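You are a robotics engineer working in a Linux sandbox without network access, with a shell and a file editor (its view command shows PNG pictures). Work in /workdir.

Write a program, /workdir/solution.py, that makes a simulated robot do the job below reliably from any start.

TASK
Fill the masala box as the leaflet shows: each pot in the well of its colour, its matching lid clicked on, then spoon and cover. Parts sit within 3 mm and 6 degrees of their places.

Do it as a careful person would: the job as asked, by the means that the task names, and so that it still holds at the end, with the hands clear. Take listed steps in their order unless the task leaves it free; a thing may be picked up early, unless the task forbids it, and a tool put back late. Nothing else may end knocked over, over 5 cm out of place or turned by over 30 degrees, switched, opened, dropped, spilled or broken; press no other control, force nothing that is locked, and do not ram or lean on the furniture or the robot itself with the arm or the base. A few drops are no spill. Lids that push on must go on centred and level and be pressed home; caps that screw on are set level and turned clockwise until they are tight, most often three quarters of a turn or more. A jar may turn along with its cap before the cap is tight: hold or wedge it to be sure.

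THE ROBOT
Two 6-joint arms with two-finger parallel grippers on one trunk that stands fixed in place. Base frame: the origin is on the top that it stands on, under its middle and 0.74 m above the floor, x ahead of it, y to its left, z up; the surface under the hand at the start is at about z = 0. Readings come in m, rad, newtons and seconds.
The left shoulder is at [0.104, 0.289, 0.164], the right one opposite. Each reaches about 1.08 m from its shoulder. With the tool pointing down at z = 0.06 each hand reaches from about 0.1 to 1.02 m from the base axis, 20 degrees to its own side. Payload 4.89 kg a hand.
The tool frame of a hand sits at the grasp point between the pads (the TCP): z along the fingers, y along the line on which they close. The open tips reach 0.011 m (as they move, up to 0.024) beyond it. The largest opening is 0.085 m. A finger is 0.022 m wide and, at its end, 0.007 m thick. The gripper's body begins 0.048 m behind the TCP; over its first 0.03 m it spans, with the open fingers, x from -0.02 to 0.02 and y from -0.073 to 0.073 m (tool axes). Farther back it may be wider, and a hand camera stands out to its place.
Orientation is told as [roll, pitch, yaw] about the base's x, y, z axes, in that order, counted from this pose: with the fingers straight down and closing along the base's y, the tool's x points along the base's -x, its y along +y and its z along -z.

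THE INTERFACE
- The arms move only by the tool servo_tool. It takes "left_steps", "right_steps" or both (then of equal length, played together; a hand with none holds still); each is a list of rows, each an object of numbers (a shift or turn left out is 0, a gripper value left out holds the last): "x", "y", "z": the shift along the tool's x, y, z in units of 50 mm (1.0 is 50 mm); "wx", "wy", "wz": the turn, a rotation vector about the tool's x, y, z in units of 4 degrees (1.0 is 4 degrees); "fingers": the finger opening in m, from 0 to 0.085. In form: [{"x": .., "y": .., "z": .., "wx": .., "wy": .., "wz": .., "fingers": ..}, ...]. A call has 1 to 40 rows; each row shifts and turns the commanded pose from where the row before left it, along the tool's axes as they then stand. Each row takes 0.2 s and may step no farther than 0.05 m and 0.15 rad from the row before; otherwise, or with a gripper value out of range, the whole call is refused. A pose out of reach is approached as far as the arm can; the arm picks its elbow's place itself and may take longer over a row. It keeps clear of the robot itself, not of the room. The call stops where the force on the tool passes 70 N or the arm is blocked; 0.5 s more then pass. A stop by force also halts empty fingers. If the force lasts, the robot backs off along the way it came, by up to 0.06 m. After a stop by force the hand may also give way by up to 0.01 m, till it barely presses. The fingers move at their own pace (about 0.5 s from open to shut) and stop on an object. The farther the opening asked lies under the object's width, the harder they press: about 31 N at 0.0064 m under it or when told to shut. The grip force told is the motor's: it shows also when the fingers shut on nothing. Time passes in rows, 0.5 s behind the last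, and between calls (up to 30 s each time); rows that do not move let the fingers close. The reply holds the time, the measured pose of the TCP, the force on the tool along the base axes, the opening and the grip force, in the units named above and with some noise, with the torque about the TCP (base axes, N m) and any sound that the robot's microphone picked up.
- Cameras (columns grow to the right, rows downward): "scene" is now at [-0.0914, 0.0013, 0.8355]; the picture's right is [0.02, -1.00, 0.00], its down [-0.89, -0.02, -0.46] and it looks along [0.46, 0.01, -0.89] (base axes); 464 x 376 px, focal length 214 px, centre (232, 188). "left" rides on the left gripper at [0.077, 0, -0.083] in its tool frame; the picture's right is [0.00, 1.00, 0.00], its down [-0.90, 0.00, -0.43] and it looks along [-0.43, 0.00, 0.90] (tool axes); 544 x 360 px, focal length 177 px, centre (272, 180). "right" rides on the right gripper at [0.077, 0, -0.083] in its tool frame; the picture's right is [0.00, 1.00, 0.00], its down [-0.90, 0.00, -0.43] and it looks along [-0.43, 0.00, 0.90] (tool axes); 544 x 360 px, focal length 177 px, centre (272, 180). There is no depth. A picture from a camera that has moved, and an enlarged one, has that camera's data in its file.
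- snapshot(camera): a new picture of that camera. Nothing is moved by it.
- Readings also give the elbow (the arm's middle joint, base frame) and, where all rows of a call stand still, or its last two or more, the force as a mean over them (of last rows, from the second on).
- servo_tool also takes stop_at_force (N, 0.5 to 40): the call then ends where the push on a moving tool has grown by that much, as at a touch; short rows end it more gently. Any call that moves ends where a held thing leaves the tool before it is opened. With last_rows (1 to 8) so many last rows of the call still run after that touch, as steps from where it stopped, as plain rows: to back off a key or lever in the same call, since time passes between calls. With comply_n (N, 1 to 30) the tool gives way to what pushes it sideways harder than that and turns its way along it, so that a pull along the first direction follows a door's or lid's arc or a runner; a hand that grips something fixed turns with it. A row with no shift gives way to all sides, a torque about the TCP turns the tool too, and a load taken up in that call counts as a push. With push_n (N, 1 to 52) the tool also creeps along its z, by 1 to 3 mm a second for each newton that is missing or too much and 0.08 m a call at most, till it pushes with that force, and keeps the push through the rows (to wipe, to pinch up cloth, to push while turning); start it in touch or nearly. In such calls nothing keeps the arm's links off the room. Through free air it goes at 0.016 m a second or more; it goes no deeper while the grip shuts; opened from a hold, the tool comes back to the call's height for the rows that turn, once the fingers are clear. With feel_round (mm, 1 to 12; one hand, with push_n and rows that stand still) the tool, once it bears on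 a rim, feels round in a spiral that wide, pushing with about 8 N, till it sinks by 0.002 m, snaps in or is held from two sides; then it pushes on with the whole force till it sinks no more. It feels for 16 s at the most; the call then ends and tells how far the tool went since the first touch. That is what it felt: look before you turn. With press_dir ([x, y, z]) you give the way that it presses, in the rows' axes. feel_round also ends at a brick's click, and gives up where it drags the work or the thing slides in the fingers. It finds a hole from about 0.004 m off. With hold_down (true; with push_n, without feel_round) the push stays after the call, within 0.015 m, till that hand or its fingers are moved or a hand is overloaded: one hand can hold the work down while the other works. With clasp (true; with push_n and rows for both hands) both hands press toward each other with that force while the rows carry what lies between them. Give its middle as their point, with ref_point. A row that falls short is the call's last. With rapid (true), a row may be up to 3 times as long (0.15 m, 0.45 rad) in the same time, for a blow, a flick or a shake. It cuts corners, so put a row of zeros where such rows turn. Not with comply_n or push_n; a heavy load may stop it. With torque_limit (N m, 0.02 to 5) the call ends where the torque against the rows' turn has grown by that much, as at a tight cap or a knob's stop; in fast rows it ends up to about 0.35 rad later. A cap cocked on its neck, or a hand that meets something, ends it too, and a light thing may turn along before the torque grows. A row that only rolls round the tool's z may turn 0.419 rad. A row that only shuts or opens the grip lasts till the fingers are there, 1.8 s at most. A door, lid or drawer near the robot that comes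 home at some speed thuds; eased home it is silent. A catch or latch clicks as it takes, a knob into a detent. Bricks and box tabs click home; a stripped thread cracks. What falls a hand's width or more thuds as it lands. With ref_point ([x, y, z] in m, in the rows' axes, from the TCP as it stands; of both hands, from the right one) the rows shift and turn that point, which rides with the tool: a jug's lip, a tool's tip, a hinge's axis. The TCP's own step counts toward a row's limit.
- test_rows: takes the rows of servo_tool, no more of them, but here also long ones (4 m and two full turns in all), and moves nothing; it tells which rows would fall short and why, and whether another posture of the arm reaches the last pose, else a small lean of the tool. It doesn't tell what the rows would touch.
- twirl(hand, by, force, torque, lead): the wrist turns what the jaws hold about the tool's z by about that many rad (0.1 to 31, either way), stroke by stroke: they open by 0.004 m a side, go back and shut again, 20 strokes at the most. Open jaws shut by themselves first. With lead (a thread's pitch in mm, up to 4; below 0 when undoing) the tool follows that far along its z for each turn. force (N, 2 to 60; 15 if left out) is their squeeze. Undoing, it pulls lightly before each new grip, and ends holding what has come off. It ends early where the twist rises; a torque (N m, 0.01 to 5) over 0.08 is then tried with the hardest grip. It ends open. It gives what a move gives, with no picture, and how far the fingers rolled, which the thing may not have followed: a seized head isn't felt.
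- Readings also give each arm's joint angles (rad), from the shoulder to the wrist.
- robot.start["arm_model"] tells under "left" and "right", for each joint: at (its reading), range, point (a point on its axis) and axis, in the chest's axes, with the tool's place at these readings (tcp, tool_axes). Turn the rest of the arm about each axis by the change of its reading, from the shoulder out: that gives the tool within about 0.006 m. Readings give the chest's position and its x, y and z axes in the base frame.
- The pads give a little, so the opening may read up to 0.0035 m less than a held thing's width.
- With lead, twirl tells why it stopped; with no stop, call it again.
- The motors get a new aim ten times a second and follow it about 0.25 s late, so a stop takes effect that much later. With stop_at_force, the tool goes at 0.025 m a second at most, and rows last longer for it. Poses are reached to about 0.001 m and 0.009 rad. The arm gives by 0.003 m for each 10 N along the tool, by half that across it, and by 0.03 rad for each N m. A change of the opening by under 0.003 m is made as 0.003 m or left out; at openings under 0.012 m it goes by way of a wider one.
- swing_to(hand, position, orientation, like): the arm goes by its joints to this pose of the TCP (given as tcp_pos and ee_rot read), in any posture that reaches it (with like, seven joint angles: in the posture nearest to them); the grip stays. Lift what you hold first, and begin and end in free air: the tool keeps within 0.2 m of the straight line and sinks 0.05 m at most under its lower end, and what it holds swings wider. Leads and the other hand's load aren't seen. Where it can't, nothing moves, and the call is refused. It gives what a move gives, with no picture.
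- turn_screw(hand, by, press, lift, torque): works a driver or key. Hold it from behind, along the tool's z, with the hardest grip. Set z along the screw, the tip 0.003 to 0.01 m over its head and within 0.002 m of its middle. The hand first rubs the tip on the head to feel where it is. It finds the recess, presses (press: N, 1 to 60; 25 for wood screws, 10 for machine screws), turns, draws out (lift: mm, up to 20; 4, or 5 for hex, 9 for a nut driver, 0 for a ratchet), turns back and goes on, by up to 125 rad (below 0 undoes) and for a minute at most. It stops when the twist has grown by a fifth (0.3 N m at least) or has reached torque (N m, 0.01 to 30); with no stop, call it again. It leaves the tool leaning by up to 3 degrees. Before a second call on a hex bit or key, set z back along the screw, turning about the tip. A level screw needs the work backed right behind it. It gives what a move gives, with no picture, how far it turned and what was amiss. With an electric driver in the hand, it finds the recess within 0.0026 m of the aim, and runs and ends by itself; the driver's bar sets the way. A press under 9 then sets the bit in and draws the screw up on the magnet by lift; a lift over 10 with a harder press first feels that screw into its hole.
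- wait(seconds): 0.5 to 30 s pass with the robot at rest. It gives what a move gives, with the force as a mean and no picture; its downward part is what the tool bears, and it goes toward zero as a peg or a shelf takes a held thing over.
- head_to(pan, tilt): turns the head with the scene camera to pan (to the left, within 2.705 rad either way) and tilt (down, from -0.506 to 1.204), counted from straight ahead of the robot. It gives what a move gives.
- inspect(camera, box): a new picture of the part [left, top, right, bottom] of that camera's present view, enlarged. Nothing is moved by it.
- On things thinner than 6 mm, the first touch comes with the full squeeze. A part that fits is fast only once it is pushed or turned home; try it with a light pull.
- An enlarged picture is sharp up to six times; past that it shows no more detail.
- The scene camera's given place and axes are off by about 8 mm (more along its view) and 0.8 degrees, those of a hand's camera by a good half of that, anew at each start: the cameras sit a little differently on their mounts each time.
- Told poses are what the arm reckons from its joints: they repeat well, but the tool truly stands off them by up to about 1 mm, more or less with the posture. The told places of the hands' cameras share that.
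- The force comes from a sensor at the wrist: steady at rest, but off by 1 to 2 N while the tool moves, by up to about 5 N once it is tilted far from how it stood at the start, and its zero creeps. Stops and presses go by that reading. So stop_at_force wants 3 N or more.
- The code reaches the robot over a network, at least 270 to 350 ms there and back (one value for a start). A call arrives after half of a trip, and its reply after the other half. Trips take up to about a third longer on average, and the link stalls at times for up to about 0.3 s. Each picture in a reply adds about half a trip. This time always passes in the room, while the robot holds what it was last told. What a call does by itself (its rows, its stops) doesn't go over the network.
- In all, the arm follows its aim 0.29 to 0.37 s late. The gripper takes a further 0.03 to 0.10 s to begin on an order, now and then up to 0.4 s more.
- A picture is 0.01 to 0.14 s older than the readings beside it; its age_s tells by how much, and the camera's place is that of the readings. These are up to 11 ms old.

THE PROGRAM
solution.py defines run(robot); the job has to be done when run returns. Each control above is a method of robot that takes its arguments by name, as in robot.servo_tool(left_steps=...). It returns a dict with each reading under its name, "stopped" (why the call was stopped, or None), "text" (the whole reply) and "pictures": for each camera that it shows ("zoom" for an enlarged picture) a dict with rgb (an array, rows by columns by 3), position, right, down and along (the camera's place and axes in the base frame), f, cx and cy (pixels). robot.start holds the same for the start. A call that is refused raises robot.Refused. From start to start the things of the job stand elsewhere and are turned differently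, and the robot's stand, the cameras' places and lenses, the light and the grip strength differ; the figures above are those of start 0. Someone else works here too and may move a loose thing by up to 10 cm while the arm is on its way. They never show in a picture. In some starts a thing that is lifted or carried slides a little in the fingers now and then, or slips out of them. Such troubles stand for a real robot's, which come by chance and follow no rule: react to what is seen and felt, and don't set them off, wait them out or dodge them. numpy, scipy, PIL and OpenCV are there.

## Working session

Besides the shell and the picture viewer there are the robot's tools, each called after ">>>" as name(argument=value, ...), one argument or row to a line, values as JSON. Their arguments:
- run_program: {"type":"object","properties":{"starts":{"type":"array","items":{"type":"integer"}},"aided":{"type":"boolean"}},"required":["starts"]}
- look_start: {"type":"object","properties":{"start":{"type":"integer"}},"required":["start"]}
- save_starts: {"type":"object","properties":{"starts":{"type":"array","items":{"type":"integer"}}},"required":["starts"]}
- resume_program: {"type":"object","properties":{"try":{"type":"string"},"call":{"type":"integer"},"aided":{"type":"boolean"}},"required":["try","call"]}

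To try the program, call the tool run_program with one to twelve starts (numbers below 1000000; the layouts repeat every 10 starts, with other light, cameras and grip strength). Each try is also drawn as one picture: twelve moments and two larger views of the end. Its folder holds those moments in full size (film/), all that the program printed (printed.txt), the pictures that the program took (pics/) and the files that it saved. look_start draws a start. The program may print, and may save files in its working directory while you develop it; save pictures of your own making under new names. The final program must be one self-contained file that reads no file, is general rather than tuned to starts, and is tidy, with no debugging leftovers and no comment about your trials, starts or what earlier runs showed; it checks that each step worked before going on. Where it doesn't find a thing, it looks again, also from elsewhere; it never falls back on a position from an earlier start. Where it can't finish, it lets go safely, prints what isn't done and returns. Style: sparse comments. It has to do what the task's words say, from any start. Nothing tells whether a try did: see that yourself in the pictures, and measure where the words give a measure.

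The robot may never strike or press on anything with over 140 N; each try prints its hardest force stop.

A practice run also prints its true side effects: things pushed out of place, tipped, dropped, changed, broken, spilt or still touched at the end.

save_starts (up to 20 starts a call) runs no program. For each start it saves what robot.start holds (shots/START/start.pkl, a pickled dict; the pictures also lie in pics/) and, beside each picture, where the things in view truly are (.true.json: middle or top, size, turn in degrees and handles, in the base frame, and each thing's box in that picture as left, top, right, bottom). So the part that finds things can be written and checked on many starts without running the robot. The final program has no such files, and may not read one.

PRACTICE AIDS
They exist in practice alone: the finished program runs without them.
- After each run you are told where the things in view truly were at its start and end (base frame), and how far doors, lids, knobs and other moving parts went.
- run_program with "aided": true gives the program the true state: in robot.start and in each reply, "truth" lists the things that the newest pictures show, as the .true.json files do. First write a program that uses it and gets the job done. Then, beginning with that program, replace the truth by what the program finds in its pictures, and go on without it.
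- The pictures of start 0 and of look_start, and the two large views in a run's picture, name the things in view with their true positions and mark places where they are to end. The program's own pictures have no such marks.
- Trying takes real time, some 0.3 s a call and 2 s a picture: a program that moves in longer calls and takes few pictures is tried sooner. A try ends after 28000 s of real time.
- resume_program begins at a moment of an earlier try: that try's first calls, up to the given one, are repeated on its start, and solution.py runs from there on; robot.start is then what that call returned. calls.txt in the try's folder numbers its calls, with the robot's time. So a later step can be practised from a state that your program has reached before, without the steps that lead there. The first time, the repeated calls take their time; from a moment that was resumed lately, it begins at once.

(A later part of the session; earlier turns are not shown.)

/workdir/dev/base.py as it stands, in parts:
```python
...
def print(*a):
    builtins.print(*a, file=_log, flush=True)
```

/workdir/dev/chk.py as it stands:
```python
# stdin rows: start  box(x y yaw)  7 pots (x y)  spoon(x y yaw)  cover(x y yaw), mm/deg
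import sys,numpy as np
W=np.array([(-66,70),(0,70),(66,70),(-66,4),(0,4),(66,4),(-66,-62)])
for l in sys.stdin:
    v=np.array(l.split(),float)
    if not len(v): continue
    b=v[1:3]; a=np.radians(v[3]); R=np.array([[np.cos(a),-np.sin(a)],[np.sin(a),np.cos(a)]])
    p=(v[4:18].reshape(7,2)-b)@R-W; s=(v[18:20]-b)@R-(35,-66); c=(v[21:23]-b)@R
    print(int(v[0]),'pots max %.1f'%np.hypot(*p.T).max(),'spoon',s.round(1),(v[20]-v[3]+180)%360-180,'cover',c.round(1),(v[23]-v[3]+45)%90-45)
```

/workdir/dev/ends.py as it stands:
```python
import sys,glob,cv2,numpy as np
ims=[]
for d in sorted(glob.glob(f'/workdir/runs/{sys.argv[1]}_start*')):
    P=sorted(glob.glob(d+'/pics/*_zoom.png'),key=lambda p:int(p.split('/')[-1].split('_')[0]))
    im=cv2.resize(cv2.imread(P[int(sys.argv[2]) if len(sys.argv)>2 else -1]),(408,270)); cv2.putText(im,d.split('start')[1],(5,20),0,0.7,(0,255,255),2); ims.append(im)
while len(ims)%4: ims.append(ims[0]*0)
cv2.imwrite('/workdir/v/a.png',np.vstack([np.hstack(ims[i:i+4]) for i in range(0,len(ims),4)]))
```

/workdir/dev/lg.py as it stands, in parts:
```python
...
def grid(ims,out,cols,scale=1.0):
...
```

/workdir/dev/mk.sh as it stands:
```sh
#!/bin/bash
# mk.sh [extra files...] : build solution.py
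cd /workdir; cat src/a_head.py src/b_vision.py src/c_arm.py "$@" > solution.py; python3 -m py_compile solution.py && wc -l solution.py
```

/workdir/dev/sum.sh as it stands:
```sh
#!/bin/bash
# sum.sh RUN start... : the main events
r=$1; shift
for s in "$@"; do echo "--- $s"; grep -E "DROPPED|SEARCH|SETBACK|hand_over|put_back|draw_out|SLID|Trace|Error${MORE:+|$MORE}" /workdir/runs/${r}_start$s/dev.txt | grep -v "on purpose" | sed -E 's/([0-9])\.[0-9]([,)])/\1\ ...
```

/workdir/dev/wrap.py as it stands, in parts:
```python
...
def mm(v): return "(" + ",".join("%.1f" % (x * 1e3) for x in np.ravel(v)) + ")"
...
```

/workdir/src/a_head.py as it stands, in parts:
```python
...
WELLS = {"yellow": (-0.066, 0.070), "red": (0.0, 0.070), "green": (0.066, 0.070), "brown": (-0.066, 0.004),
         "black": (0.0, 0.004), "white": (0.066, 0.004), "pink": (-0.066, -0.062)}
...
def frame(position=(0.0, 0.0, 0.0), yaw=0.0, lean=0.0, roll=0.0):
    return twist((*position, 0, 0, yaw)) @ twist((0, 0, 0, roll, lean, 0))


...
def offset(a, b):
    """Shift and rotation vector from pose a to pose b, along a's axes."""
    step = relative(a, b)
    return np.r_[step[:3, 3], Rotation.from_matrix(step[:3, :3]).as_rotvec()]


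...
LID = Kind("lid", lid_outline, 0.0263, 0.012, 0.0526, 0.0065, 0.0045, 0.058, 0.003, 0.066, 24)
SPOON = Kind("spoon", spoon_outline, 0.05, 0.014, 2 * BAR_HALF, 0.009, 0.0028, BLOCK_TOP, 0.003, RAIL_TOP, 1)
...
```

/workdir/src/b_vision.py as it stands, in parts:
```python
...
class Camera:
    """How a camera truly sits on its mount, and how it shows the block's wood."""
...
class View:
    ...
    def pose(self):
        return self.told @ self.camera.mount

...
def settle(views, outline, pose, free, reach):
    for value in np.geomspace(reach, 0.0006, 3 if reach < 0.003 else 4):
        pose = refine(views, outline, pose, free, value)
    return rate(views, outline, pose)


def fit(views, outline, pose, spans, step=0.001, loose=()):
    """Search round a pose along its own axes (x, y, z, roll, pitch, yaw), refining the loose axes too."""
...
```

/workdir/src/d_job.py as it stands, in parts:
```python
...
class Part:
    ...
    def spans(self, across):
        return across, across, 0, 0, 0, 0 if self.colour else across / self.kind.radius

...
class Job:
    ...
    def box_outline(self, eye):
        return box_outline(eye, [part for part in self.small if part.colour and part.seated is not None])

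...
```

>>> resume_program(
  try="039_start233",
  call=75,
  aided=true,
)

```text
start 233: the program ran to its end; ended at 878 s after 277 calls; force stops 0; side effects: none; picture: runs/040_start233/film.png
truly, at the start (base frame, m): masala box base middle [0.291, 0.089, 0.022], turned -86.0 degrees; turmeric pot middle [0.45, 0.435, 0.027], turned -89.0 degrees; chilli pot middle [0.378, 0.512, 0.027], turned -89.0 degrees; fenugreek pot middle [0.454, 0.279, 0.027], turned -89.0 degrees; cumin pot middle [0.382, 0.356, 0.027], turned -89.0 degrees; mustard pot middle [0.449, 0.513, 0.027], turned -89.0 degrees; salt pot middle [0.38, 0.434, 0.027], turned -89.0 degrees; rock salt pot middle [0.452, 0.357, 0.027], turned -89.0 degrees; wooden spice spoon middle [0.272, 0.509, 0.011], turned 1.0 degrees; masala box cover middle [0.276, -0.201, 0.042], turned -78.0 degrees; yellow spice lid middle [0.24, 0.353, 0.01], turned 91.0 degrees; red spice lid middle [0.313, 0.276, 0.01], turned 91.0 degrees; green spice lid middle [0.383, 0.278, 0.01], turned 91.0 degrees; black spice lid middle [0.311, 0.354, 0.01], turned 91.0 degrees; white spice lid middle [0.242, 0.275, 0.01], turned 91.0 degrees; pink spice lid middle [0.309, 0.432, 0.01], turned 91.0 degrees
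truly, at the end (base frame, m): masala box base middle [0.291, 0.089, 0.022], turned -86.0 degrees; turmeric pot middle [0.357, 0.16, 0.043], turned -85.0 degrees; chilli pot middle [0.361, 0.094, 0.043], turned -93.0 degrees; fenugreek pot middle [0.454, 0.279, 0.027], turned -89.0 degrees; cumin pot middle [0.382, 0.356, 0.027], turned -89.0 degrees; mustard pot middle [0.449, 0.513, 0.027], turned -89.0 degrees; salt pot middle [0.38, 0.434, 0.027], turned -89.0 degrees; rock salt pot middle [0.452, 0.357, 0.027], turned -89.0 degrees; wooden spice spoon middle [0.272, 0.509, 0.011], turned 1.0 degrees; masala box cover middle [0.276, -0.201, 0.042], turned -78.0 degrees; yellow spice lid middle [0.24, 0.353, 0.01], turned 91.0 degrees; red spice lid middle [0.313, 0.276, 0.01], turned 91.0 degrees; green spice lid middle [0.383, 0.278, 0.01], turned 91.0 degrees; brown spice lid middle [0.165, 0.514, 0.006], turned -151.0 degrees; black spice lid middle [0.311, 0.354, 0.01], turned 91.0 degrees; white spice lid middle [0.242, 0.275, 0.01], turned 91.0 degrees
Stopped: dev stop. Not done: green pot, brown pot, black pot, white pot, pink pot, yellow lid, red lid, green lid, brown lid, black lid, white lid, pink lid, spoon, cover.
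```

```bash
cd /workdir; W=130 MORE="chose|SEATED" dev/sum.sh 040 233 | head -n 30; echo; for s in 210 217 236 238 239; do echo "$s: $(grep SETBACK runs/039_start$s/dev.txt | grep -v 'on purpose' | sed -E 's/.*SETBACK the //' | cut -c1-48 | tr '\n' ';') handovers $(grep -c '== hand_over' runs/039_start$s/dev.txt)"; done
```

```text
--- 233
[100 355s] SEARCH 21s red pot (291,388) 0.144 v91 0 true (491,167,23) f-7 y-90 t90
[112 395s] SEARCH 21s red pot (499,388) 0.144 v103 0 true (491,167,23) f-7 y-90 t90
[124 435s] SEARCH 22s red pot (401,550) 0.144 v115 0 true (491,167,23) f-7 y-90 t90
[136 477s] SEARCH 21s red pot (181,550) 0.144 v127 0 true (491,167,23) f-7 y-90 t90
[148 522s] SEARCH 17s red pot (71,388) 0.144 v139 0 true (491,167,23) f-7 y-90 t90
[160 560s] SEARCH 22s red pot (181,197) 0.144 v151 0 true (491,167,23) f-7 y-90 t90
[172 602s] SEARCH 23s red pot (401,197) 0.144 v163 6 (492,166,22)t91 (492,166,22)t91 true (491,167,23) f-7 y-90 t90
[184 645s] SEARCH 5s red pot (515,166) 0 v175 2 (492,166,22)t90 (491,166,23)t90 true (491,167,23) f-7 y-90 t90
[185 645s] chose 1s left (479,166,34)y-0.5 t0.0 room (9) r (489) rel -90
[192 670s] == hand_over red pot
[195 676s] SETBACK the hand cannot get there with the red pot
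[198 686s] == put_back red pot
[199 686s] chose 0s left (420,-81,37)y27.0 t0.0 room (18) r (617) rel -90
[234 761s] SEARCH 26s red pot (452,-65) 0.144 v225 2 (430,-74,22)t91 (433,-73,23)t99 true (430,-73,23) f-8 y-63 t90
[246 805s] SEARCH 5s red pot (451,-63) 0 v237 1 (430,-74,23)t90 true (430,-73,23) f-8 y-63 t90
[247 805s] chose 1s left (442,-68,34)y27.0 t0.0 room (15) r (620) rel -90
[254 832s] == hand_over red pot
[258 838s] chose 0s right (352,82,338)y35.2 t91.5 room (5) r (352) rel 0
[268 859s] chose 0s right (361,93,67)y48.8 t0.1 room (8) r (594) rel -91
[276 876s] SEATED red pot (-0,-0,0) y0.0 true (361,94,43) f20 y-93 t0
[276 876s] SETBACK dev stop

210: [639 1364s] SETBACK a finger covers the top of t;[693 1483s] SETBACK a finger covers the top of t; handovers 4
217: brown lid does not sit in its place; handovers 2
236:  handovers 3
238: fingers met something beside the red pot;red pot is not where it was;right hand did not arrive (stopped in row 6 (rig; handovers 0
239: pink pot is not where it was; handovers 3
```

```bash
cd /workdir; grep -B5 -A12 "right hand did not arrive" runs/039_start238/dev.txt | grep -v "     fit" | cut -c1-210
```

```text
[700 1540s]   fit 700  (380.5,-386.3,0.0)y87.0 t0.0 q0.66 n200 moved (-0.2,0.2,0.0)
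[701 1542s]    mv r 1  (379.7,-386.5,87.7) 0.00 0.00 -0.05 F [-1.1, -0.1, 0.9] gap 0.0299 27.7  
[702 1544s]    mv r 5  (379.4,-386.3,159.2) 0.00 0.00 -0.05 F [-0.9, -1.1, -5.3] gap 0.0299 27.6  
[703 1544s]  chose 0s right (287.1,-31.0,107.7)y8.0 t0.1 room (14.2) r (450.6) rel -0
[704 1547s]    mv r 13  (344.4,-251.1,170.6) -0.01 0.00 0.06 F [-0.8, -1.0, 1.2] gap 0.0 20.9 STOP the held thing left the tool; the commanded pose is now the measured one 
[704 1547s] SETBACK the right hand did not arrive (stopped in row 6 (right hand): the held thing left the tool; the commanded pose is now the measured one)
[704 1547s] == attend cover
[705 1550s]    mv r 9  (305.6,-30.6,199.9) -0.00 -0.00 0.01 F [-0.2, -0.6, 0.2] gap 0.0853 0.0  
[706 1550s]   fit 706 sunk (284.2,-30.3,20.0)y99.5 t0.0 q0.21 n283 moved (-2.8,0.7,0.0)
[707 1554s]    mv r 11  (418.3,-301.5,233.5) 0.00 0.15 0.00 F [-1.0, -0.4, 0.2] gap 0.0853 0.1  
[708 1554s]   fit 708 cover (365.9,-326.9,0.0)y90.2 t0.0 q0.59 n296 moved (-14.6,-24.9,0.0)
[708 1554s]   fit 708 cover (365.9,-327.2,-0.1)y90.2 t0.5 q0.59 n296 moved (-0.1,-0.3,-0.1)
[708 1554s]   fit 708 cover (365.9,-327.1,-0.1)y0.2 t0.3 q0.59 n296 moved (-2.7,-1.1,-0.1)
[709 1554s]  chose 0s right (365.9,-326.5,87.3)y0.2 t0.5 room (66.7) r (320.5) rel 0
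[710 1563s]    mv r 6  (365.4,-325.4,158.8) -0.01 0.00 -0.00 F [-0.2, -0.3, 0.2] gap 0.0459 0.0  
[711 1563s]   fit 711  (365.2,-327.0,-0.1)y90.0 t0.0 q0.63 n240 moved (-0.6,0.2,-0.0)
[712 1566s]    mv r 2 stop_at_force=5 (364.4,-325.3,109.7) -0.01 0.01 -0.00 F [-0.5, -0.6, 0.3] gap 0.0459 0.1  
[713 1569s]    mv r 8 stop_at_force=4 (364.1,-325.8,87.1) -0.01 -0.00 -0.00 F [-0.7, -0.2, 0.8] gap 0.0459 0.1  
```

```bash
cd /workdir; dev/mk.sh src/d_job.py; awk 'length>120{print FILENAME": "FNR}' solution.py; python3 -m pyflakes solution.py 2>&1 | head; grep -n "#" solution.py | cut -c1-140; python3 - <<'EOF'
import ast,re,collections
src=open('/workdir/solution.py').read(); t=ast.parse(src)
words=collections.Counter(re.findall(r'[A-Za-z_]\w*',src))
names=set()
for n in ast.walk(t):
    if isinstance(n,(ast.FunctionDef,ast.ClassDef)): names.add(n.name)
    if isinstance(n,ast.Name) and isinstance(n.ctx,ast.Store): names.add(n.id)
    if isinstance(n,ast.Attribute) and isinstance(n.ctx,ast.Store): names.add(n.attr)
    if isinstance(n,ast.alias): names.add(n.asname or n.name)
print('used once:',[n for n in names if words[n]<2]); print('file access:',re.findall(r'open\(|pickle|truth|np\.load|imread',src))
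EOF
```

```text
1592 solution.py
python3.13: No module named pyflakes
20:# The wells in the leaflet's order, in the frame of the box.
29:CARRY = 0.083  # carried things pass at this height
30:SIDE_REACH = 0.64  # the hands take nothing that lies farther out to the side
31:SURE = 0.42  # the least support for an outline that is really there
32:STEEP = 0.62  # a part that is held at a greater angle cannot be set into the box
33:SIDEWAYS = 1.35  # a part that is held at a greater angle can be passed to the other hand
34:LEANS = 0, 0.17, 0.33, 0.46, 0.58, -0.17, -0.33  # of a hand that takes a part
35:PATIENCE = 9  # setbacks with one part before the job is given up
37:# Colours as (log brightness, log red/green, log blue/green), counted from the block's wood.
55:# Poses
123:# Outlines: rows of a point and its tangent, in the part's frame, as seen from the point `eye`.
218:# width: between the fingers; hold: the height at which they take the part; depth: how far their tips pass it;
219:# seat: the part's height in the box; astray: how much higher it may be let go; rim: its height where it just misses;
220:# turns: the number of headings in which it fits.
228:# Solids: clouds of points in the part's frame.
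264:# Patterns: where on a map a thing shows its colour, and where it does not.
300:# Seeing
459:# support: from 0 to 1, how well the pictures show the outline; evidence: its sum over what chance gives.
652:        hollow = kind is LID and tilt(found.pose) > 2  # an upturned lid shows the edges of an upright one too
697:# Moving
863:# The job
871:        self.pose = None  # where it was last seen
872:        self.held = None  # its pose in the hand
873:        self.seated = None  # its pose in the box
874:        self.lost = True  # it has to be looked for
875:        self.fallen = False  # it may lie in any way
1009:    # Finding things
1257:    # Planning
1305:    # Handling
used once: ['__str__']
file access: []
```

```bash
cd /workdir; cp solution.py old/solution_041.py; cp -r src old/src11
```

```text
(no output)
```

>>> run_program(
  starts=[300,301,302,303,304,305,306,307,308,309],
)

```text
start 300: the program ran to its end; ended at 822 s after 401 calls; force stops 0; side effects: none; picture: runs/041_start300/film.png
truly, at the start (base frame, m): masala box base middle [0.331, -0.008, 0.022], turned -178.0 degrees; turmeric pot middle [0.459, 0.329, 0.027], turned -90.0 degrees; chilli pot middle [0.388, 0.407, 0.027], turned -90.0 degrees; fenugreek pot middle [0.459, 0.173, 0.027], turned -90.0 degrees; cumin pot middle [0.388, 0.251, 0.027], turned -90.0 degrees; mustard pot middle [0.459, 0.407, 0.027], turned -90.0 degrees; salt pot middle [0.388, 0.329, 0.027], turned -90.0 degrees; rock salt pot middle [0.459, 0.251, 0.027], turned -90.0 degrees; wooden spice spoon middle [0.282, 0.407, 0.011], turned 0.0 degrees; masala box cover middle [0.354, -0.297, 0.042], turned -90.0 degrees; yellow spice lid middle [0.247, 0.251, 0.01], turned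 90.0 degrees; red spice lid middle [0.318, 0.173, 0.01], turned 90.0 degrees; green spice lid middle [0.388, 0.173, 0.01], turned 90.0 degrees; black spice lid middle [0.318, 0.251, 0.01], turned 90.0 degrees; white spice lid middle [0.249, 0.163, 0.01], turned -84.0 degrees; pink spice lid middle [0.284, 0.337, 0.01], turned -117.0 degrees
truly, at the end (base frame, m): masala box base middle [0.331, -0.008, 0.022], turned -178.0 degrees; turmeric pot middle [0.4, -0.077, 0.043], turned -88.0 degrees; chilli pot middle [0.333, -0.078, 0.043], turned -88.0 degrees; fenugreek pot middle [0.268, -0.08, 0.043], turned -88.0 degrees; cumin pot middle [0.398, -0.011, 0.043], turned -129.0 degrees; mustard pot middle [0.332, -0.012, 0.043], turned -134.0 degrees; salt pot middle [0.266, -0.015, 0.043], turned -128.0 degrees; rock salt pot middle [0.395, 0.056, 0.043], turned -134.0 degrees; wooden spice spoon middle [0.293, 0.057, 0.045], turned -178.0 degrees; masala box cover middle [0.331, -0.007, 0.062], turned -89.0 degrees; yellow spice lid middle [0.4, -0.077, 0.063], turned 91.0 degrees; red spice lid middle [0.333, -0.078, 0.063], turned 126.0 degrees; green spice lid middle [0.268, -0.08, 0.064], turned 42.0 degrees; brown spice lid middle [0.398, -0.011, 0.063], turned 81.0 degrees; black spice lid middle [0.332, -0.012, 0.063], turned 152.0 degrees; white spice lid middle [0.266, -0.015, 0.064], turned 173.0 degrees
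The box is filled and covered.

start 301: the program ran to its end; ended at 683 s after 364 calls; force stops 0; side effects: none; picture: runs/041_start301/film.png
truly, at the start (base frame, m): masala box base middle [0.208, -0.109, 0.022], turned 96.0 degrees; turmeric pot middle [0.409, 0.279, 0.027], turned -90.0 degrees; chilli pot middle [0.338, 0.357, 0.027], turned -90.0 degrees; fenugreek pot middle [0.409, 0.123, 0.027], turned -90.0 degrees; cumin pot middle [0.338, 0.201, 0.027], turned -90.0 degrees; mustard pot middle [0.425, 0.366, 0.027], turned -41.0 degrees; salt pot middle [0.338, 0.279, 0.027], turned -90.0 degrees; rock salt pot middle [0.409, 0.201, 0.027], turned -90.0 degrees; wooden spice spoon middle [0.251, 0.352, 0.011], turned -1.0 degrees; masala box cover middle [0.34, -0.457, 0.042], turned 96.0 degrees; yellow spice lid middle [0.197, 0.201, 0.01], turned 90.0 degrees; red spice lid middle [0.268, 0.123, 0.01], turned 90.0 degrees; green spice lid middle [0.338, 0.123, 0.01], turned 90.0 degrees; brown spice lid middle [0.074, 0.272, 0.006], turned -175.0 degrees; black spice lid middle [0.268, 0.201, 0.01], turned 90.0 degrees; white spice lid middle [0.197, 0.123, 0.01], turned 90.0 degrees
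truly, at the end (base frame, m): masala box base middle [0.208, -0.109, 0.022], turned 96.0 degrees; turmeric pot middle [0.145, -0.183, 0.043], turned -99.0 degrees; chilli pot middle [0.139, -0.117, 0.043], turned -129.0 degrees; fenugreek pot middle [0.132, -0.052, 0.043], turned -122.0 degrees; cumin pot middle [0.211, -0.177, 0.043], turned -98.0 degrees; mustard pot middle [0.204, -0.109, 0.043], turned -65.0 degrees; salt pot middle [0.198, -0.044, 0.043], turned -129.0 degrees; rock salt pot middle [0.277, -0.17, 0.043], turned -99.0 degrees; wooden spice spoon middle [0.27, -0.069, 0.045], turned 96.0 degrees; masala box cover middle [0.209, -0.109, 0.062], turned 96.0 degrees; yellow spice lid middle [0.145, -0.183, 0.063], turned 166.0 degrees; red spice lid middle [0.139, -0.117, 0.063], turned 76.0 degrees; green spice lid middle [0.132, -0.052, 0.063], turned 0.0 degrees; brown spice lid middle [0.211, -0.177, 0.063], turned -141.0 degrees; black spice lid middle [0.204, -0.109, 0.063], turned 51.0 degrees; white spice lid middle [0.198, -0.044, 0.063], turned 87.0 degrees
The box is filled and covered.

start 302: the program ran to its end; ended at 703 s after 361 calls; force stops 0; side effects: none; picture: runs/041_start302/film.png
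truly, at the start (base frame, m): masala box base middle [0.27, -0.085, 0.022], turned -70.0 degrees; turmeric pot middle [0.409, 0.279, 0.027], turned -90.0 degrees; chilli pot middle [0.338, 0.357, 0.027], turned -90.0 degrees; fenugreek pot middle [0.409, 0.123, 0.027], turned -90.0 degrees; cumin pot middle [0.338, 0.201, 0.027], turned -90.0 degrees; mustard pot middle [0.424, 0.356, 0.027], turned 8.0 degrees; salt pot middle [0.338, 0.279, 0.027], turned -90.0 degrees; rock salt pot middle [0.42, 0.189, 0.027], turned 17.0 degrees; wooden spice spoon middle [0.232, 0.357, 0.011], turned 0.0 degrees; masala box cover middle [0.305, -0.428, 0.042], turned 99.0 degrees; yellow spice lid middle [0.197, 0.201, 0.01], turned 90.0 degrees; red spice lid middle [0.268, 0.123, 0.01], turned 90.0 degrees; green spice lid middle [0.338, 0.123, 0.01], turned 90.0 degrees; brown spice lid middle [0.047, 0.261, 0.006], turned -85.0 degrees; black spice lid middle [0.268, 0.201, 0.01], turned 90.0 degrees; white spice lid middle [0.197, 0.123, 0.01], turned 90.0 degrees
truly, at the end (base frame, m): masala box base middle [0.27, -0.085, 0.022], turned -70.0 degrees; turmeric pot middle [0.314, 0.001, 0.043], turned -90.0 degrees; chilli pot middle [0.336, -0.061, 0.043], turned -115.0 degrees; fenugreek pot middle [0.36, -0.123, 0.043], turned -145.0 degrees; cumin pot middle [0.252, -0.022, 0.043], turned -99.0 degrees; mustard pot middle [0.273, -0.085, 0.043], turned -5.0 degrees; salt pot middle [0.298, -0.146, 0.043], turned -114.0 degrees; rock salt pot middle [0.19, -0.044, 0.043], turned 7.0 degrees; wooden spice spoon middle [0.221, -0.14, 0.045], turned -70.0 degrees; masala box cover middle [0.27, -0.085, 0.062], turned 110.0 degrees; yellow spice lid middle [0.314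, 0.001, 0.063], turned 91.0 degrees; red spice lid middle [0.336, -0.061, 0.063], turned 116.0 degrees; green spice lid middle [0.36, -0.123, 0.063], turned 116.0 degrees; brown spice lid middle [0.252, -0.022, 0.063], turned -65.0 degrees; black spice lid middle [0.273, -0.085, 0.063], turned 65.0 degrees; white spice lid middle [0.298, -0.146, 0.063], turned 32.0 degrees
The box is filled and covered.

start 303: the program ran to its end; ended at 722 s after 365 calls; force stops 0; side effects: none; picture: runs/041_start303/film.png
truly, at the start (base frame, m): masala box base middle [0.291, 0.089, 0.022], turned -86.0 degrees; turmeric pot middle [0.45, 0.435, 0.027], turned -89.0 degrees; chilli pot middle [0.378, 0.512, 0.027], turned -89.0 degrees; fenugreek pot middle [0.454, 0.279, 0.027], turned -89.0 degrees; cumin pot middle [0.382, 0.356, 0.027], turned -89.0 degrees; mustard pot middle [0.449, 0.513, 0.027], turned -89.0 degrees; salt pot middle [0.38, 0.434, 0.027], turned -89.0 degrees; rock salt pot middle [0.452, 0.357, 0.027], turned -89.0 degrees; wooden spice spoon middle [0.272, 0.509, 0.011], turned 1.0 degrees; masala box cover middle [0.276, -0.201, 0.042], turned -78.0 degrees; yellow spice lid middle [0.24, 0.353, 0.01], turned 91.0 degrees; red spice lid middle [0.313, 0.276, 0.01], turned 91.0 degrees; green spice lid middle [0.383, 0.278, 0.01], turned 91.0 degrees; brown spice lid middle [0.165, 0.514, 0.006], turned -151.0 degrees; black spice lid middle [0.311, 0.354, 0.01], turned 91.0 degrees; white spice lid middle [0.242, 0.275, 0.01], turned 91.0 degrees
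truly, at the end (base frame, m): masala box base middle [0.291, 0.089, 0.022], turned -86.0 degrees; turmeric pot middle [0.357, 0.16, 0.043], turned -85.0 degrees; chilli pot middle [0.361, 0.095, 0.043], turned -130.0 degrees; fenugreek pot middle [0.365, 0.029, 0.043], turned -115.0 degrees; cumin pot middle [0.292, 0.155, 0.043], turned -83.0 degrees; mustard pot middle [0.295, 0.088, 0.043], turned -130.0 degrees; salt pot middle [0.3, 0.025, 0.043], turned -122.0 degrees; rock salt pot middle [0.225, 0.151, 0.043], turned -77.0 degrees; wooden spice spoon middle [0.227, 0.052, 0.045], turned -86.0 degrees; masala box cover middle [0.292, 0.089, 0.062], turned -87.0 degrees; yellow spice lid middle [0.357, 0.16, 0.063], turned 5.0 degrees; red spice lid middle [0.361, 0.095, 0.063], turned -16.0 degrees; green spice lid middle [0.365, 0.029, 0.063], turned 85.0 degrees; brown spice lid middle [0.292, 0.155, 0.063], turned -167.0 degrees; black spice lid middle [0.295, 0.088, 0.063], turned 140.0 degrees; white spice lid middle [0.3, 0.025, 0.063], turned -180.0 degrees
The box is filled and covered.

start 304: the program ran to its end; ended at 657 s after 358 calls; force stops 0; side effects: none; picture: runs/041_start304/film.png
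truly, at the start (base frame, m): masala box base middle [0.329, 0.083, 0.022], turned -85.0 degrees; turmeric pot middle [0.462, 0.448, 0.027], turned -118.0 degrees; chilli pot middle [0.37, 0.511, 0.027], turned -87.0 degrees; fenugreek pot middle [0.455, 0.282, 0.027], turned -87.0 degrees; cumin pot middle [0.38, 0.356, 0.027], turned -87.0 degrees; mustard pot middle [0.441, 0.516, 0.027], turned -87.0 degrees; salt pot middle [0.375, 0.433, 0.027], turned -87.0 degrees; rock salt pot middle [0.45, 0.36, 0.027], turned -87.0 degrees; wooden spice spoon middle [0.264, 0.505, 0.011], turned 3.0 degrees; masala box cover middle [0.233, -0.219, 0.042], turned 95.0 degrees; yellow spice lid middle [0.239, 0.347, 0.01], turned 93.0 degrees; red spice lid middle [0.314, 0.273, 0.01], turned 93.0 degrees; green spice lid middle [0.385, 0.278, 0.01], turned 93.0 degrees; brown spice lid middle [0.234, 0.425, 0.01], turned 93.0 degrees; black spice lid middle [0.309, 0.351, 0.01], turned 93.0 degrees; white spice lid middle [0.243, 0.269, 0.01], turned 93.0 degrees
truly, at the end (base frame, m): masala box base middle [0.329, 0.083, 0.022], turned -85.0 degrees; turmeric pot middle [0.394, 0.154, 0.043], turned -123.0 degrees; chilli pot middle [0.399, 0.089, 0.043], turned -127.0 degrees; fenugreek pot middle [0.405, 0.022, 0.043], turned -127.0 degrees; cumin pot middle [0.328, 0.149, 0.043], turned -82.0 degrees; mustard pot middle [0.334, 0.082, 0.043], turned -127.0 degrees; salt pot middle [0.34, 0.016, 0.043], turned -127.0 degrees; rock salt pot middle [0.262, 0.143, 0.043], turned -82.0 degrees; wooden spice spoon middle [0.267, 0.042, 0.045], turned -85.0 degrees; masala box cover middle [0.33, 0.083, 0.062], turned 95.0 degrees; yellow spice lid middle [0.394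, 0.153, 0.064], turned 38.0 degrees; red spice lid middle [0.399, 0.089, 0.063], turned 103.0 degrees; green spice lid middle [0.405, 0.023, 0.064], turned 103.0 degrees; brown spice lid middle [0.328, 0.149, 0.063], turned 113.0 degrees; black spice lid middle [0.335, 0.083, 0.064], turned 53.0 degrees; white spice lid middle [0.34, 0.016, 0.063], turned 78.0 degrees
The box is filled and covered.

start 305: the program ran to its end; ended at 856 s after 435 calls; force stops 0; side effects: none; picture: runs/041_start305/film.png
truly, at the start (base frame, m): masala box base middle [0.253, -0.039, 0.022], turned -82.0 degrees; turmeric pot middle [0.409, 0.329, 0.027], turned -90.0 degrees; chilli pot middle [0.338, 0.394, 0.027], turned -177.0 degrees; fenugreek pot middle [0.426, 0.181, 0.027], turned 81.0 degrees; cumin pot middle [0.338, 0.251, 0.027], turned -90.0 degrees; mustard pot middle [0.409, 0.407, 0.027], turned -90.0 degrees; salt pot middle [0.338, 0.329, 0.027], turned -90.0 degrees; rock salt pot middle [0.409, 0.251, 0.027], turned -90.0 degrees; wooden spice spoon middle [0.232, 0.407, 0.011], turned 0.0 degrees; masala box cover middle [0.317, -0.338, 0.042], turned -91.0 degrees; yellow spice lid middle [0.197, 0.251, 0.01], turned 90.0 degrees; red spice lid middle [0.268, 0.173, 0.01], turned 90.0 degrees; green spice lid middle [0.338, 0.173, 0.01], turned 90.0 degrees; black spice lid middle [0.268, 0.251, 0.01], turned 90.0 degrees; white spice lid middle [0.197, 0.173, 0.01], turned 90.0 degrees; pink spice lid middle [0.256, 0.343, 0.01], turned -173.0 degrees
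truly, at the end (base frame, m): masala box base middle [0.253, -0.039, 0.022], turned -82.0 degrees; turmeric pot middle [0.315, 0.035, 0.043], turned -97.0 degrees; chilli pot middle [0.323, -0.03, 0.043], turned 114.0 degrees; fenugreek pot middle [0.332, -0.096, 0.043], turned 44.0 degrees; cumin pot middle [0.249, 0.027, 0.043], turned -97.0 degrees; mustard pot middle [0.257, -0.039, 0.043], turned -116.0 degrees; salt pot middle [0.267, -0.103, 0.043], turned -117.0 degrees; rock salt pot middle [0.182, 0.017, 0.043], turned -97.0 degrees; wooden spice spoon middle [0.192, -0.083, 0.045], turned -83.0 degrees; masala box cover middle [0.253, -0.039, 0.062], turned -82.0 degrees; yellow spice lid middle [0.315, 0.035, 0.063], turned 58.0 degrees; red spice lid middle [0.323, -0.03, 0.063], turned 3.0 degrees; green spice lid middle [0.332, -0.096, 0.063], turned 88.0 degrees; brown spice lid middle [0.249, 0.027, 0.063], turned 85.0 degrees; black spice lid middle [0.257, -0.039, 0.063], turned 43.0 degrees; white spice lid middle [0.267, -0.103, 0.064], turned 17.0 degrees
The box is filled and covered.

start 306: the program ran to its end; ended at 793 s after 389 calls; force stops 0; side effects: none; picture: runs/041_start306/film.png
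truly, at the start (base frame, m): masala box base middle [0.204, -0.022, 0.022], turned 86.0 degrees; turmeric pot middle [0.459, 0.329, 0.027], turned -90.0 degrees; chilli pot middle [0.388, 0.407, 0.027], turned -90.0 degrees; fenugreek pot middle [0.459, 0.173, 0.027], turned -90.0 degrees; cumin pot middle [0.388, 0.251, 0.027], turned -90.0 degrees; mustard pot middle [0.477, 0.4, 0.027], turned -123.0 degrees; salt pot middle [0.388, 0.329, 0.027], turned -90.0 degrees; rock salt pot middle [0.459, 0.251, 0.027], turned -90.0 degrees; wooden spice spoon middle [0.299, 0.413, 0.011], turned 167.0 degrees; masala box cover middle [0.338, -0.384, 0.042], turned 0.0 degrees; yellow spice lid middle [0.247, 0.251, 0.01], turned 90.0 degrees; red spice lid middle [0.318, 0.173, 0.01], turned 90.0 degrees; green spice lid middle [0.388, 0.173, 0.01], turned 90.0 degrees; black spice lid middle [0.318, 0.251, 0.01], turned 90.0 degrees; white spice lid middle [0.247, 0.173, 0.01], turned 90.0 degrees; pink spice lid middle [0.318, 0.329, 0.01], turned 90.0 degrees
truly, at the end (base frame, m): masala box base middle [0.204, -0.022, 0.022], turned 86.0 degrees; turmeric pot middle [0.131, -0.084, 0.043], turned -94.0 degrees; chilli pot middle [0.134, -0.018, 0.043], turned -139.0 degrees; cumin pot middle [0.195, -0.089, 0.043], turned -82.0 degrees; mustard pot middle [0.201, -0.022, 0.043], turned -139.0 degrees; salt pot middle [0.205, 0.043, 0.043], turned -131.0 degrees; rock salt pot middle [0.261, -0.093, 0.043], turned -93.0 degrees; wooden spice spoon middle [0.273, 0.008, 0.045], turned 86.0 degrees; masala box cover middle [0.204, -0.022, 0.062], turned -4.0 degrees; yellow spice lid middle [0.131, -0.084, 0.063], turned 101.0 degrees; red spice lid middle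 [0.134, -0.018, 0.063], turned 81.0 degrees; green spice lid middle [0.14, 0.048, 0.063], turned -9.0 degrees; brown spice lid middle [0.195, -0.089, 0.063], turned -38.0 degrees; black spice lid middle [0.201, -0.022, 0.063], turned 41.0 degrees; white spice lid middle [0.205, 0.043, 0.063], turned 95.0 degrees; pink spice lid middle [0.261, -0.093, 0.063], turned 86.0 degrees
The box is filled and covered.

start 307: the program ran to its end; ended at 762 s after 401 calls; force stops 0; side effects: none; picture: runs/041_start307/film.png
truly, at the start (base frame, m): masala box base middle [0.323, -0.065, 0.022], turned -90.0 degrees; turmeric pot middle [0.459, 0.279, 0.027], turned -90.0 degrees; chilli pot middle [0.388, 0.357, 0.027], turned -90.0 degrees; fenugreek pot middle [0.459, 0.123, 0.027], turned -90.0 degrees; cumin pot middle [0.388, 0.201, 0.027], turned -90.0 degrees; mustard pot middle [0.459, 0.357, 0.027], turned -90.0 degrees; salt pot middle [0.388, 0.279, 0.027], turned -90.0 degrees; rock salt pot middle [0.459, 0.201, 0.027], turned -90.0 degrees; wooden spice spoon middle [0.282, 0.357, 0.011], turned 0.0 degrees; masala box cover middle [0.338, -0.389, 0.042], turned 46.0 degrees; yellow spice lid middle [0.247, 0.201, 0.01], turned 90.0 degrees; red spice lid middle [0.318, 0.123, 0.01], turned 90.0 degrees; green spice lid middle [0.388, 0.123, 0.01], turned 90.0 degrees; black spice lid middle [0.318, 0.201, 0.01], turned 90.0 degrees; white spice lid middle [0.247, 0.123, 0.01], turned 90.0 degrees; pink spice lid middle [0.318, 0.279, 0.01], turned 90.0 degrees
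truly, at the end (base frame, m): masala box base middle [0.323, -0.065, 0.022], turned -90.0 degrees; turmeric pot middle [0.393, 0.001, 0.043], turned -94.0 degrees; chilli pot middle [0.393, -0.066, 0.043], turned -134.0 degrees; fenugreek pot middle [0.394, -0.132, 0.043], turned -135.0 degrees; cumin pot middle [0.328, 0.001, 0.043], turned -84.0 degrees; mustard pot middle [0.328, -0.065, 0.043], turned -114.0 degrees; salt pot middle [0.328, -0.132, 0.043], turned -135.0 degrees; rock salt pot middle [0.262, 0.001, 0.043], turned -90.0 degrees; wooden spice spoon middle [0.258, -0.099, 0.045], turned -90.0 degrees; masala box cover middle [0.323, -0.065, 0.062], turned 90.0 degrees; yellow spice lid middle [0.393, 0.001, 0.063], turned 92.0 degrees; red spice lid middle [0.393, -0.066, 0.063], turned -148.0 degrees; green spice lid middle [0.394, -0.132, 0.063], turned 78.0 degrees; brown spice lid middle [0.328, 0.001, 0.063], turned 166.0 degrees; black spice lid middle [0.328, -0.065, 0.064], turned 72.0 degrees; white spice lid middle [0.328, -0.132, 0.063], turned 6.0 degrees
The box is filled and covered.

start 308: the program ran to its end; ended at 781 s after 390 calls; force stops 0; side effects: none; picture: runs/041_start308/film.png
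truly, at the start (base frame, m): masala box base middle [0.286, -0.031, 0.022], turned 98.0 degrees; turmeric pot middle [0.459, 0.329, 0.027], turned -90.0 degrees; chilli pot middle [0.388, 0.419, 0.027], turned 114.0 degrees; fenugreek pot middle [0.459, 0.173, 0.027], turned -90.0 degrees; cumin pot middle [0.388, 0.251, 0.027], turned -90.0 degrees; mustard pot middle [0.459, 0.407, 0.027], turned -90.0 degrees; salt pot middle [0.388, 0.329, 0.027], turned -90.0 degrees; rock salt pot middle [0.459, 0.251, 0.027], turned -90.0 degrees; wooden spice spoon middle [0.282, 0.407, 0.011], turned 0.0 degrees; masala box cover middle [0.38, -0.386, 0.042], turned -93.0 degrees; yellow spice lid middle [0.247, 0.251, 0.01], turned 90.0 degrees; red spice lid middle [0.318, 0.173, 0.01], turned 90.0 degrees; green spice lid middle [0.388, 0.173, 0.01], turned 90.0 degrees; brown spice lid middle [0.138, 0.275, 0.006], turned -146.0 degrees; black spice lid middle [0.318, 0.251, 0.01], turned 90.0 degrees; white spice lid middle [0.247, 0.173, 0.01], turned 90.0 degrees
truly, at the end (base frame, m): masala box base middle [0.287, -0.032, 0.022], turned 98.0 degrees; turmeric pot middle [0.227, -0.107, 0.043], turned -97.0 degrees; chilli pot middle [0.217, -0.041, 0.043], turned 77.0 degrees; fenugreek pot middle [0.208, 0.024, 0.043], turned -114.0 degrees; cumin pot middle [0.293, -0.098, 0.043], turned -97.0 degrees; mustard pot middle [0.282, -0.032, 0.043], turned -127.0 degrees; salt pot middle [0.274, 0.033, 0.043], turned -118.0 degrees; rock salt pot middle [0.359, -0.088, 0.043], turned -96.0 degrees; wooden spice spoon middle [0.347, 0.013, 0.045], turned 99.0 degrees; masala box cover middle [0.287, -0.031, 0.062], turned -82.0 degrees; yellow spice lid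 middle [0.227, -0.107, 0.063], turned 83.0 degrees; red spice lid middle [0.217, -0.041, 0.063], turned -12.0 degrees; green spice lid middle [0.208, 0.024, 0.063], turned 103.0 degrees; brown spice lid middle [0.293, -0.098, 0.063], turned -122.0 degrees; black spice lid middle [0.282, -0.032, 0.063], turned 53.0 degrees; white spice lid middle [0.274, 0.033, 0.064], turned 1.0 degrees
The box is filled and covered.

start 309: the program ran to its end; ended at 736 s after 367 calls; force stops 0; side effects: none; picture: runs/041_start309/film.png
truly, at the start (base frame, m): masala box base middle [0.316, 0.072, 0.022], turned -87.0 degrees; turmeric pot middle [0.459, 0.429, 0.027], turned -90.0 degrees; chilli pot middle [0.388, 0.507, 0.027], turned -90.0 degrees; fenugreek pot middle [0.459, 0.273, 0.027], turned -90.0 degrees; cumin pot middle [0.388, 0.351, 0.027], turned -90.0 degrees; mustard pot middle [0.462, 0.517, 0.027], turned 107.0 degrees; salt pot middle [0.388, 0.429, 0.027], turned -90.0 degrees; rock salt pot middle [0.459, 0.351, 0.027], turned -90.0 degrees; wooden spice spoon middle [0.282, 0.507, 0.011], turned 0.0 degrees; masala box cover middle [0.256, -0.23, 0.042], turned -175.0 degrees; yellow spice lid middle [0.247, 0.351, 0.01], turned 90.0 degrees; red spice lid middle [0.318, 0.273, 0.01], turned 90.0 degrees; green spice lid middle [0.388, 0.273, 0.01], turned 90.0 degrees; brown spice lid middle [0.247, 0.429, 0.01], turned 90.0 degrees; black spice lid middle [0.318, 0.351, 0.01], turned 90.0 degrees; white spice lid middle [0.247, 0.273, 0.01], turned 90.0 degrees
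truly, at the end (base frame, m): masala box base middle [0.316, 0.072, 0.022], turned -87.0 degrees; turmeric pot middle [0.383, 0.142, 0.043], turned -87.0 degrees; chilli pot middle [0.386, 0.076, 0.043], turned -120.0 degrees; fenugreek pot middle [0.39, 0.009, 0.043], turned -131.0 degrees; cumin pot middle [0.317, 0.138, 0.043], turned -87.0 degrees; mustard pot middle [0.321, 0.071, 0.043], turned 65.0 degrees; salt pot middle [0.325, 0.006, 0.043], turned -129.0 degrees; rock salt pot middle [0.251, 0.133, 0.043], turned -92.0 degrees; wooden spice spoon middle [0.252, 0.032, 0.045], turned -87.0 degrees; masala box cover middle [0.317, 0.071, 0.062], turned -177.0 degrees; yellow spice lid middle [0.383, 0.142, 0.063], turned 49.0 degrees; red spice lid middle [0.386, 0.076, 0.063], turned 95.0 degrees; green spice lid middle [0.39, 0.009, 0.063], turned -17.0 degrees; brown spice lid middle [0.317, 0.138, 0.064], turned 93.0 degrees; black spice lid middle [0.321, 0.07, 0.064], turned 48.0 degrees; white spice lid middle [0.325, 0.006, 0.063], turned 87.0 degrees
The box is filled and covered.
```

```bash
cd /workdir; python3 dev/chk.py <<'EOF'
300 331 -8 -178 400 -77 333 -78 268 -80 398 -11 332 -12 266 -15 395 56 293 57 -178 331 -7 -89
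301 208 -109 96 145 -183 139 -117 132 -52 211 -177 204 -109 198 -44 277 -170 270 -69 96 209 -109 96
302 270 -85 -70 314 1 336 -61 360 -123 252 -22 273 -85 298 -146 190 -44 221 -140 -70 270 -85 110
303 291 89 -86 357 160 361 95 365 29 292 155 295 88 300 25 225 151 227 52 -86 292 89 -87
304 329 83 -85 394 154 399 89 405 22 328 149 334 82 340 16 262 143 267 42 -85 330 83 95
305 253 -39 -82 315 35 323 -30 332 -96 249 27 257 -39 267 -103 182 17 192 -83 -83 253 -39 -82
306 204 -22 86 131 -84 134 -18 140 48 195 -89 201 -22 205 43 261 -93 273 8 86 204 -22 -4
307 323 -65 -90 393 1 393 -66 394 -132 328 1 328 -65 328 -132 262 1 258 -99 -90 323 -65 90
308 287 -32 98 227 -107 217 -41 208 24 293 -98 282 -32 274 33 359 -88 347 13 99 287 -31 -82
309 316 72 -87 383 142 386 76 390 9 317 138 321 71 325 6 251 133 252 32 -87 317 71 -177
EOF
python3 dev/ends.py 041 -6; ls runs/041_start305; cut -d' ' -f4- runs/041_start305/calls.txt | cut -c1-80 | sort | uniq -c | sort -rn | head
```

```text
300 pots max 1.6 spoon [ 0.7 -0.3] 0.0 cover [-0. -1.] -1.0
301 pots max 1.9 spoon [-1.7  0.2] 0.0 cover [-0.1 -1. ] 0.0
302 pots max 1.7 spoon [-0.1  1.1] 0.0 cover [0. 0.] 0.0
303 pots max 1.6 spoon [-2.6 -0.4] 0.0 cover [0.1 1. ] -1.0
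304 pots max 2.0 spoon [0.4 0.7] 0.0 cover [0.1 1. ] 0.0
305 pots max 2.2 spoon [ 0.1 -0.5] -1.0 cover [0. 0.] 0.0
306 pots max 1.8 spoon [-0.3 -0.7] 0.0 cover [0. 0.] 0.0
307 pots max 1.4 spoon [-1.  1.] 0.0 cover [0. 0.] 0.0
308 pots max 1.6 spoon [1.2 0.3] 1.0 cover [ 1.  -0.1] 0.0
309 pots max 1.7 spoon [ 1.6 -0. ] 0.0 cover [1.1 0.9] 0.0
calls.txt
film
film.png
pics
printed.txt
solution.py
    258 servo_tool
    114 inspect
     59 test_rows
      4 snapshot
```

View /workdir/v/a.png

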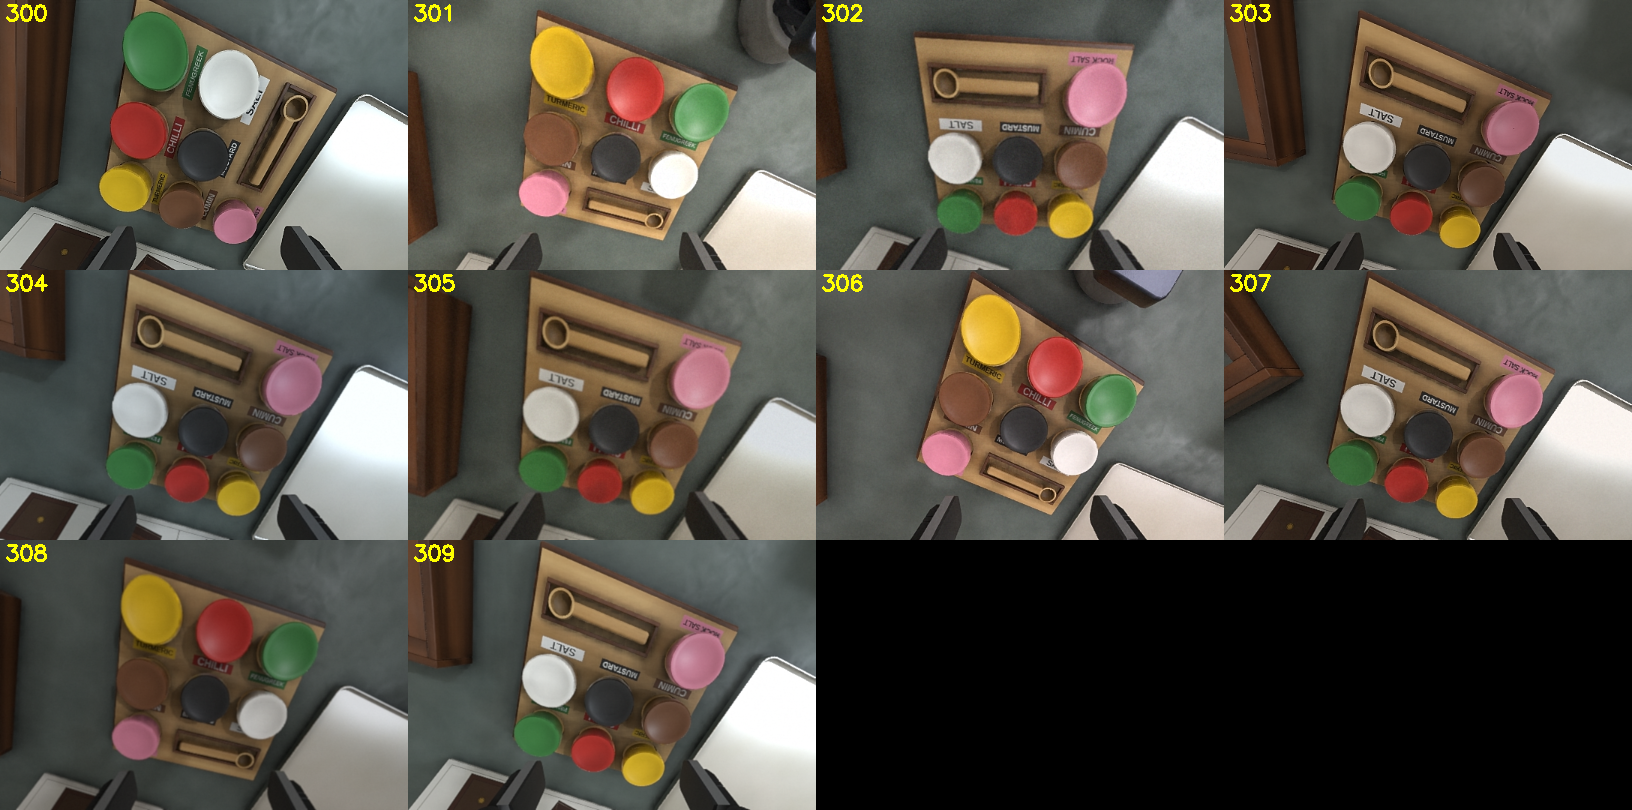

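```bash
cd /workdir/dev; cat > y9.py <<'EOF'
from vw import *
import json
def load(p):
    j=json.load(open(p[:-4]+'.json')); j['rgb']=cv2.imread(p)[...,::-1].copy(); return j
def pics(s): return sorted(glob.glob(f'/workdir/runs/041_start{s}/pics/*.png'),key=lambda p:int(p.split('/')[-1].split('_')[0]))
if __name__=='__main__':
    print({k:v for k,v in load(pics(303)[20]).items() if k!='rgb'})
    for s in range(300,310):
        P=pics(s); J=[json.load(open(p[:-4]+'.json')) for p in P]
        print(s,len(P),''.join('T' if abs(j['position'][2]-0.27)<0.02 else '.' for j in J))
EOF
python3 y9.py
```

```text
{'position': [0.25, 0.468, 0.2941], 'right': [-0.2442, 0.9697, 0.0033], 'down': [0.9657, 0.2428, 0.0915], 'along': [0.0879, 0.0256, -0.9958], 'f': 248.5, 'cx': 272.7, 'cy': 252.1, 'age_s': 0.021}
300 110 ....T..T...T..T.TT...TT..................TT...TT..................................T....................TT...TT
301 97 .....T..T...T..T.TT...TT..............................................T...................TT...TT
302 97 ....T..T...T..T.TT...TT.............................................T.....................TT.T.TT
303 98 ....T..T...T..T.TT...TT...............................T.............T..........T...........TT...TT
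304 95 ....T..T...T..T.TT...TT...............................T............T.........T..........TT.T.TT
305 121 ....T..T...T..T.TT...TT..........TT...TT..........TT...TT...................T..............T................T.....TT.T.TT
306 106 ....T..T...T..T.TT...TT..................TT...TT..............................T....................TT...TT
307 108 ....T..T...T..T.TT...TT..............................TT...TT..T...................T..................TT...TT
308 105 ....T..T...T..T.TT...TT..........................TT...TT.....................T....................TT...TT
309 97 ....T..T...T..T.TT...TT...............................T.............T..........T..........TT.T.TT
```

```bash
cd /workdir/dev; cat > y10.py <<'EOF'
from y9 import *
# spoon against the box in the last audit's two views, each with its own free box fit
T={300:(331,-8,-178),301:(208,-109,96),302:(270,-85,-70),303:(291,89,-86),304:(329,83,-85),305:(253,-39,-82),306:(204,-22,86),307:(323,-65,-90),308:(287,-32,98),309:(316,72,-87)}
lids=[Part(LID,c) for c in WELLS]
for l in lids: l.seated=l.seat
sp=Part(SPOON); o=lambda eye: box_outline(eye,lids)
for s,b in T.items():
    out=[]
    for p in pics(s)[-7:-5]:
        v=View(load(p),Camera()); B=fit([v],o,frame((b[0]/1e3,b[1]/1e3,0),np.radians(b[2])),(0.012,0.012,0.012,0,0,0.02),0.002,(3,4))
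        B=settle([v],o,B.pose,[0,1,2,3,4,5],0.002); f=fit([v],sp.sunk_outline,B.pose@sp.seat,sp.spans(0.004))
        out.append('%s q%.2f/%.2f'%(mm(offset(B.pose@sp.seat,f.pose)[:2]),B.support,f.support))
    print(s,*out)
ims=[]
for s,firsts in {300:[41],305:[33,50],306:[41],307:[53],308:[49]}.items():
    for i in firsts:
        for k in (i-2,i-1,i,i+4):
            im=cv2.resize(load(pics(s)[k])['rgb'],(326,216)); cv2.putText(im,f'{s}:{k}',(5,20),0,0.7,(0,255,255),2); ims.append(im)
grid(ims,'a.png',4)
EOF
python3 y10.py
```

```text
300 (1.0,-0.2) q0.72/0.75 (1.3,0.2) q0.71/0.83
301 (-0.6,-0.7) q0.72/0.68 (-0.7,-2.6) q0.72/0.73
302 (-0.4,0.3) q0.67/0.82 (0.0,0.1) q0.69/0.77
303 (-0.9,0.1) q0.70/0.83 (-1.2,0.0) q0.73/0.80
304 (0.3,0.4) q0.69/0.83 (0.2,0.2) q0.70/0.79
305 (-0.2,-0.4) q0.67/0.82 (0.1,-0.7) q0.70/0.78
306 (0.2,-3.1) q0.73/0.69 (-0.3,-0.8) q0.75/0.74
307 (-0.4,0.3) q0.72/0.84 (-0.4,0.2) q0.74/0.80
308 (0.6,-3.1) q0.69/0.68 (0.3,-2.0) q0.71/0.72
309 (0.5,-0.0) q0.69/0.83 (0.3,-0.2) q0.72/0.79
```

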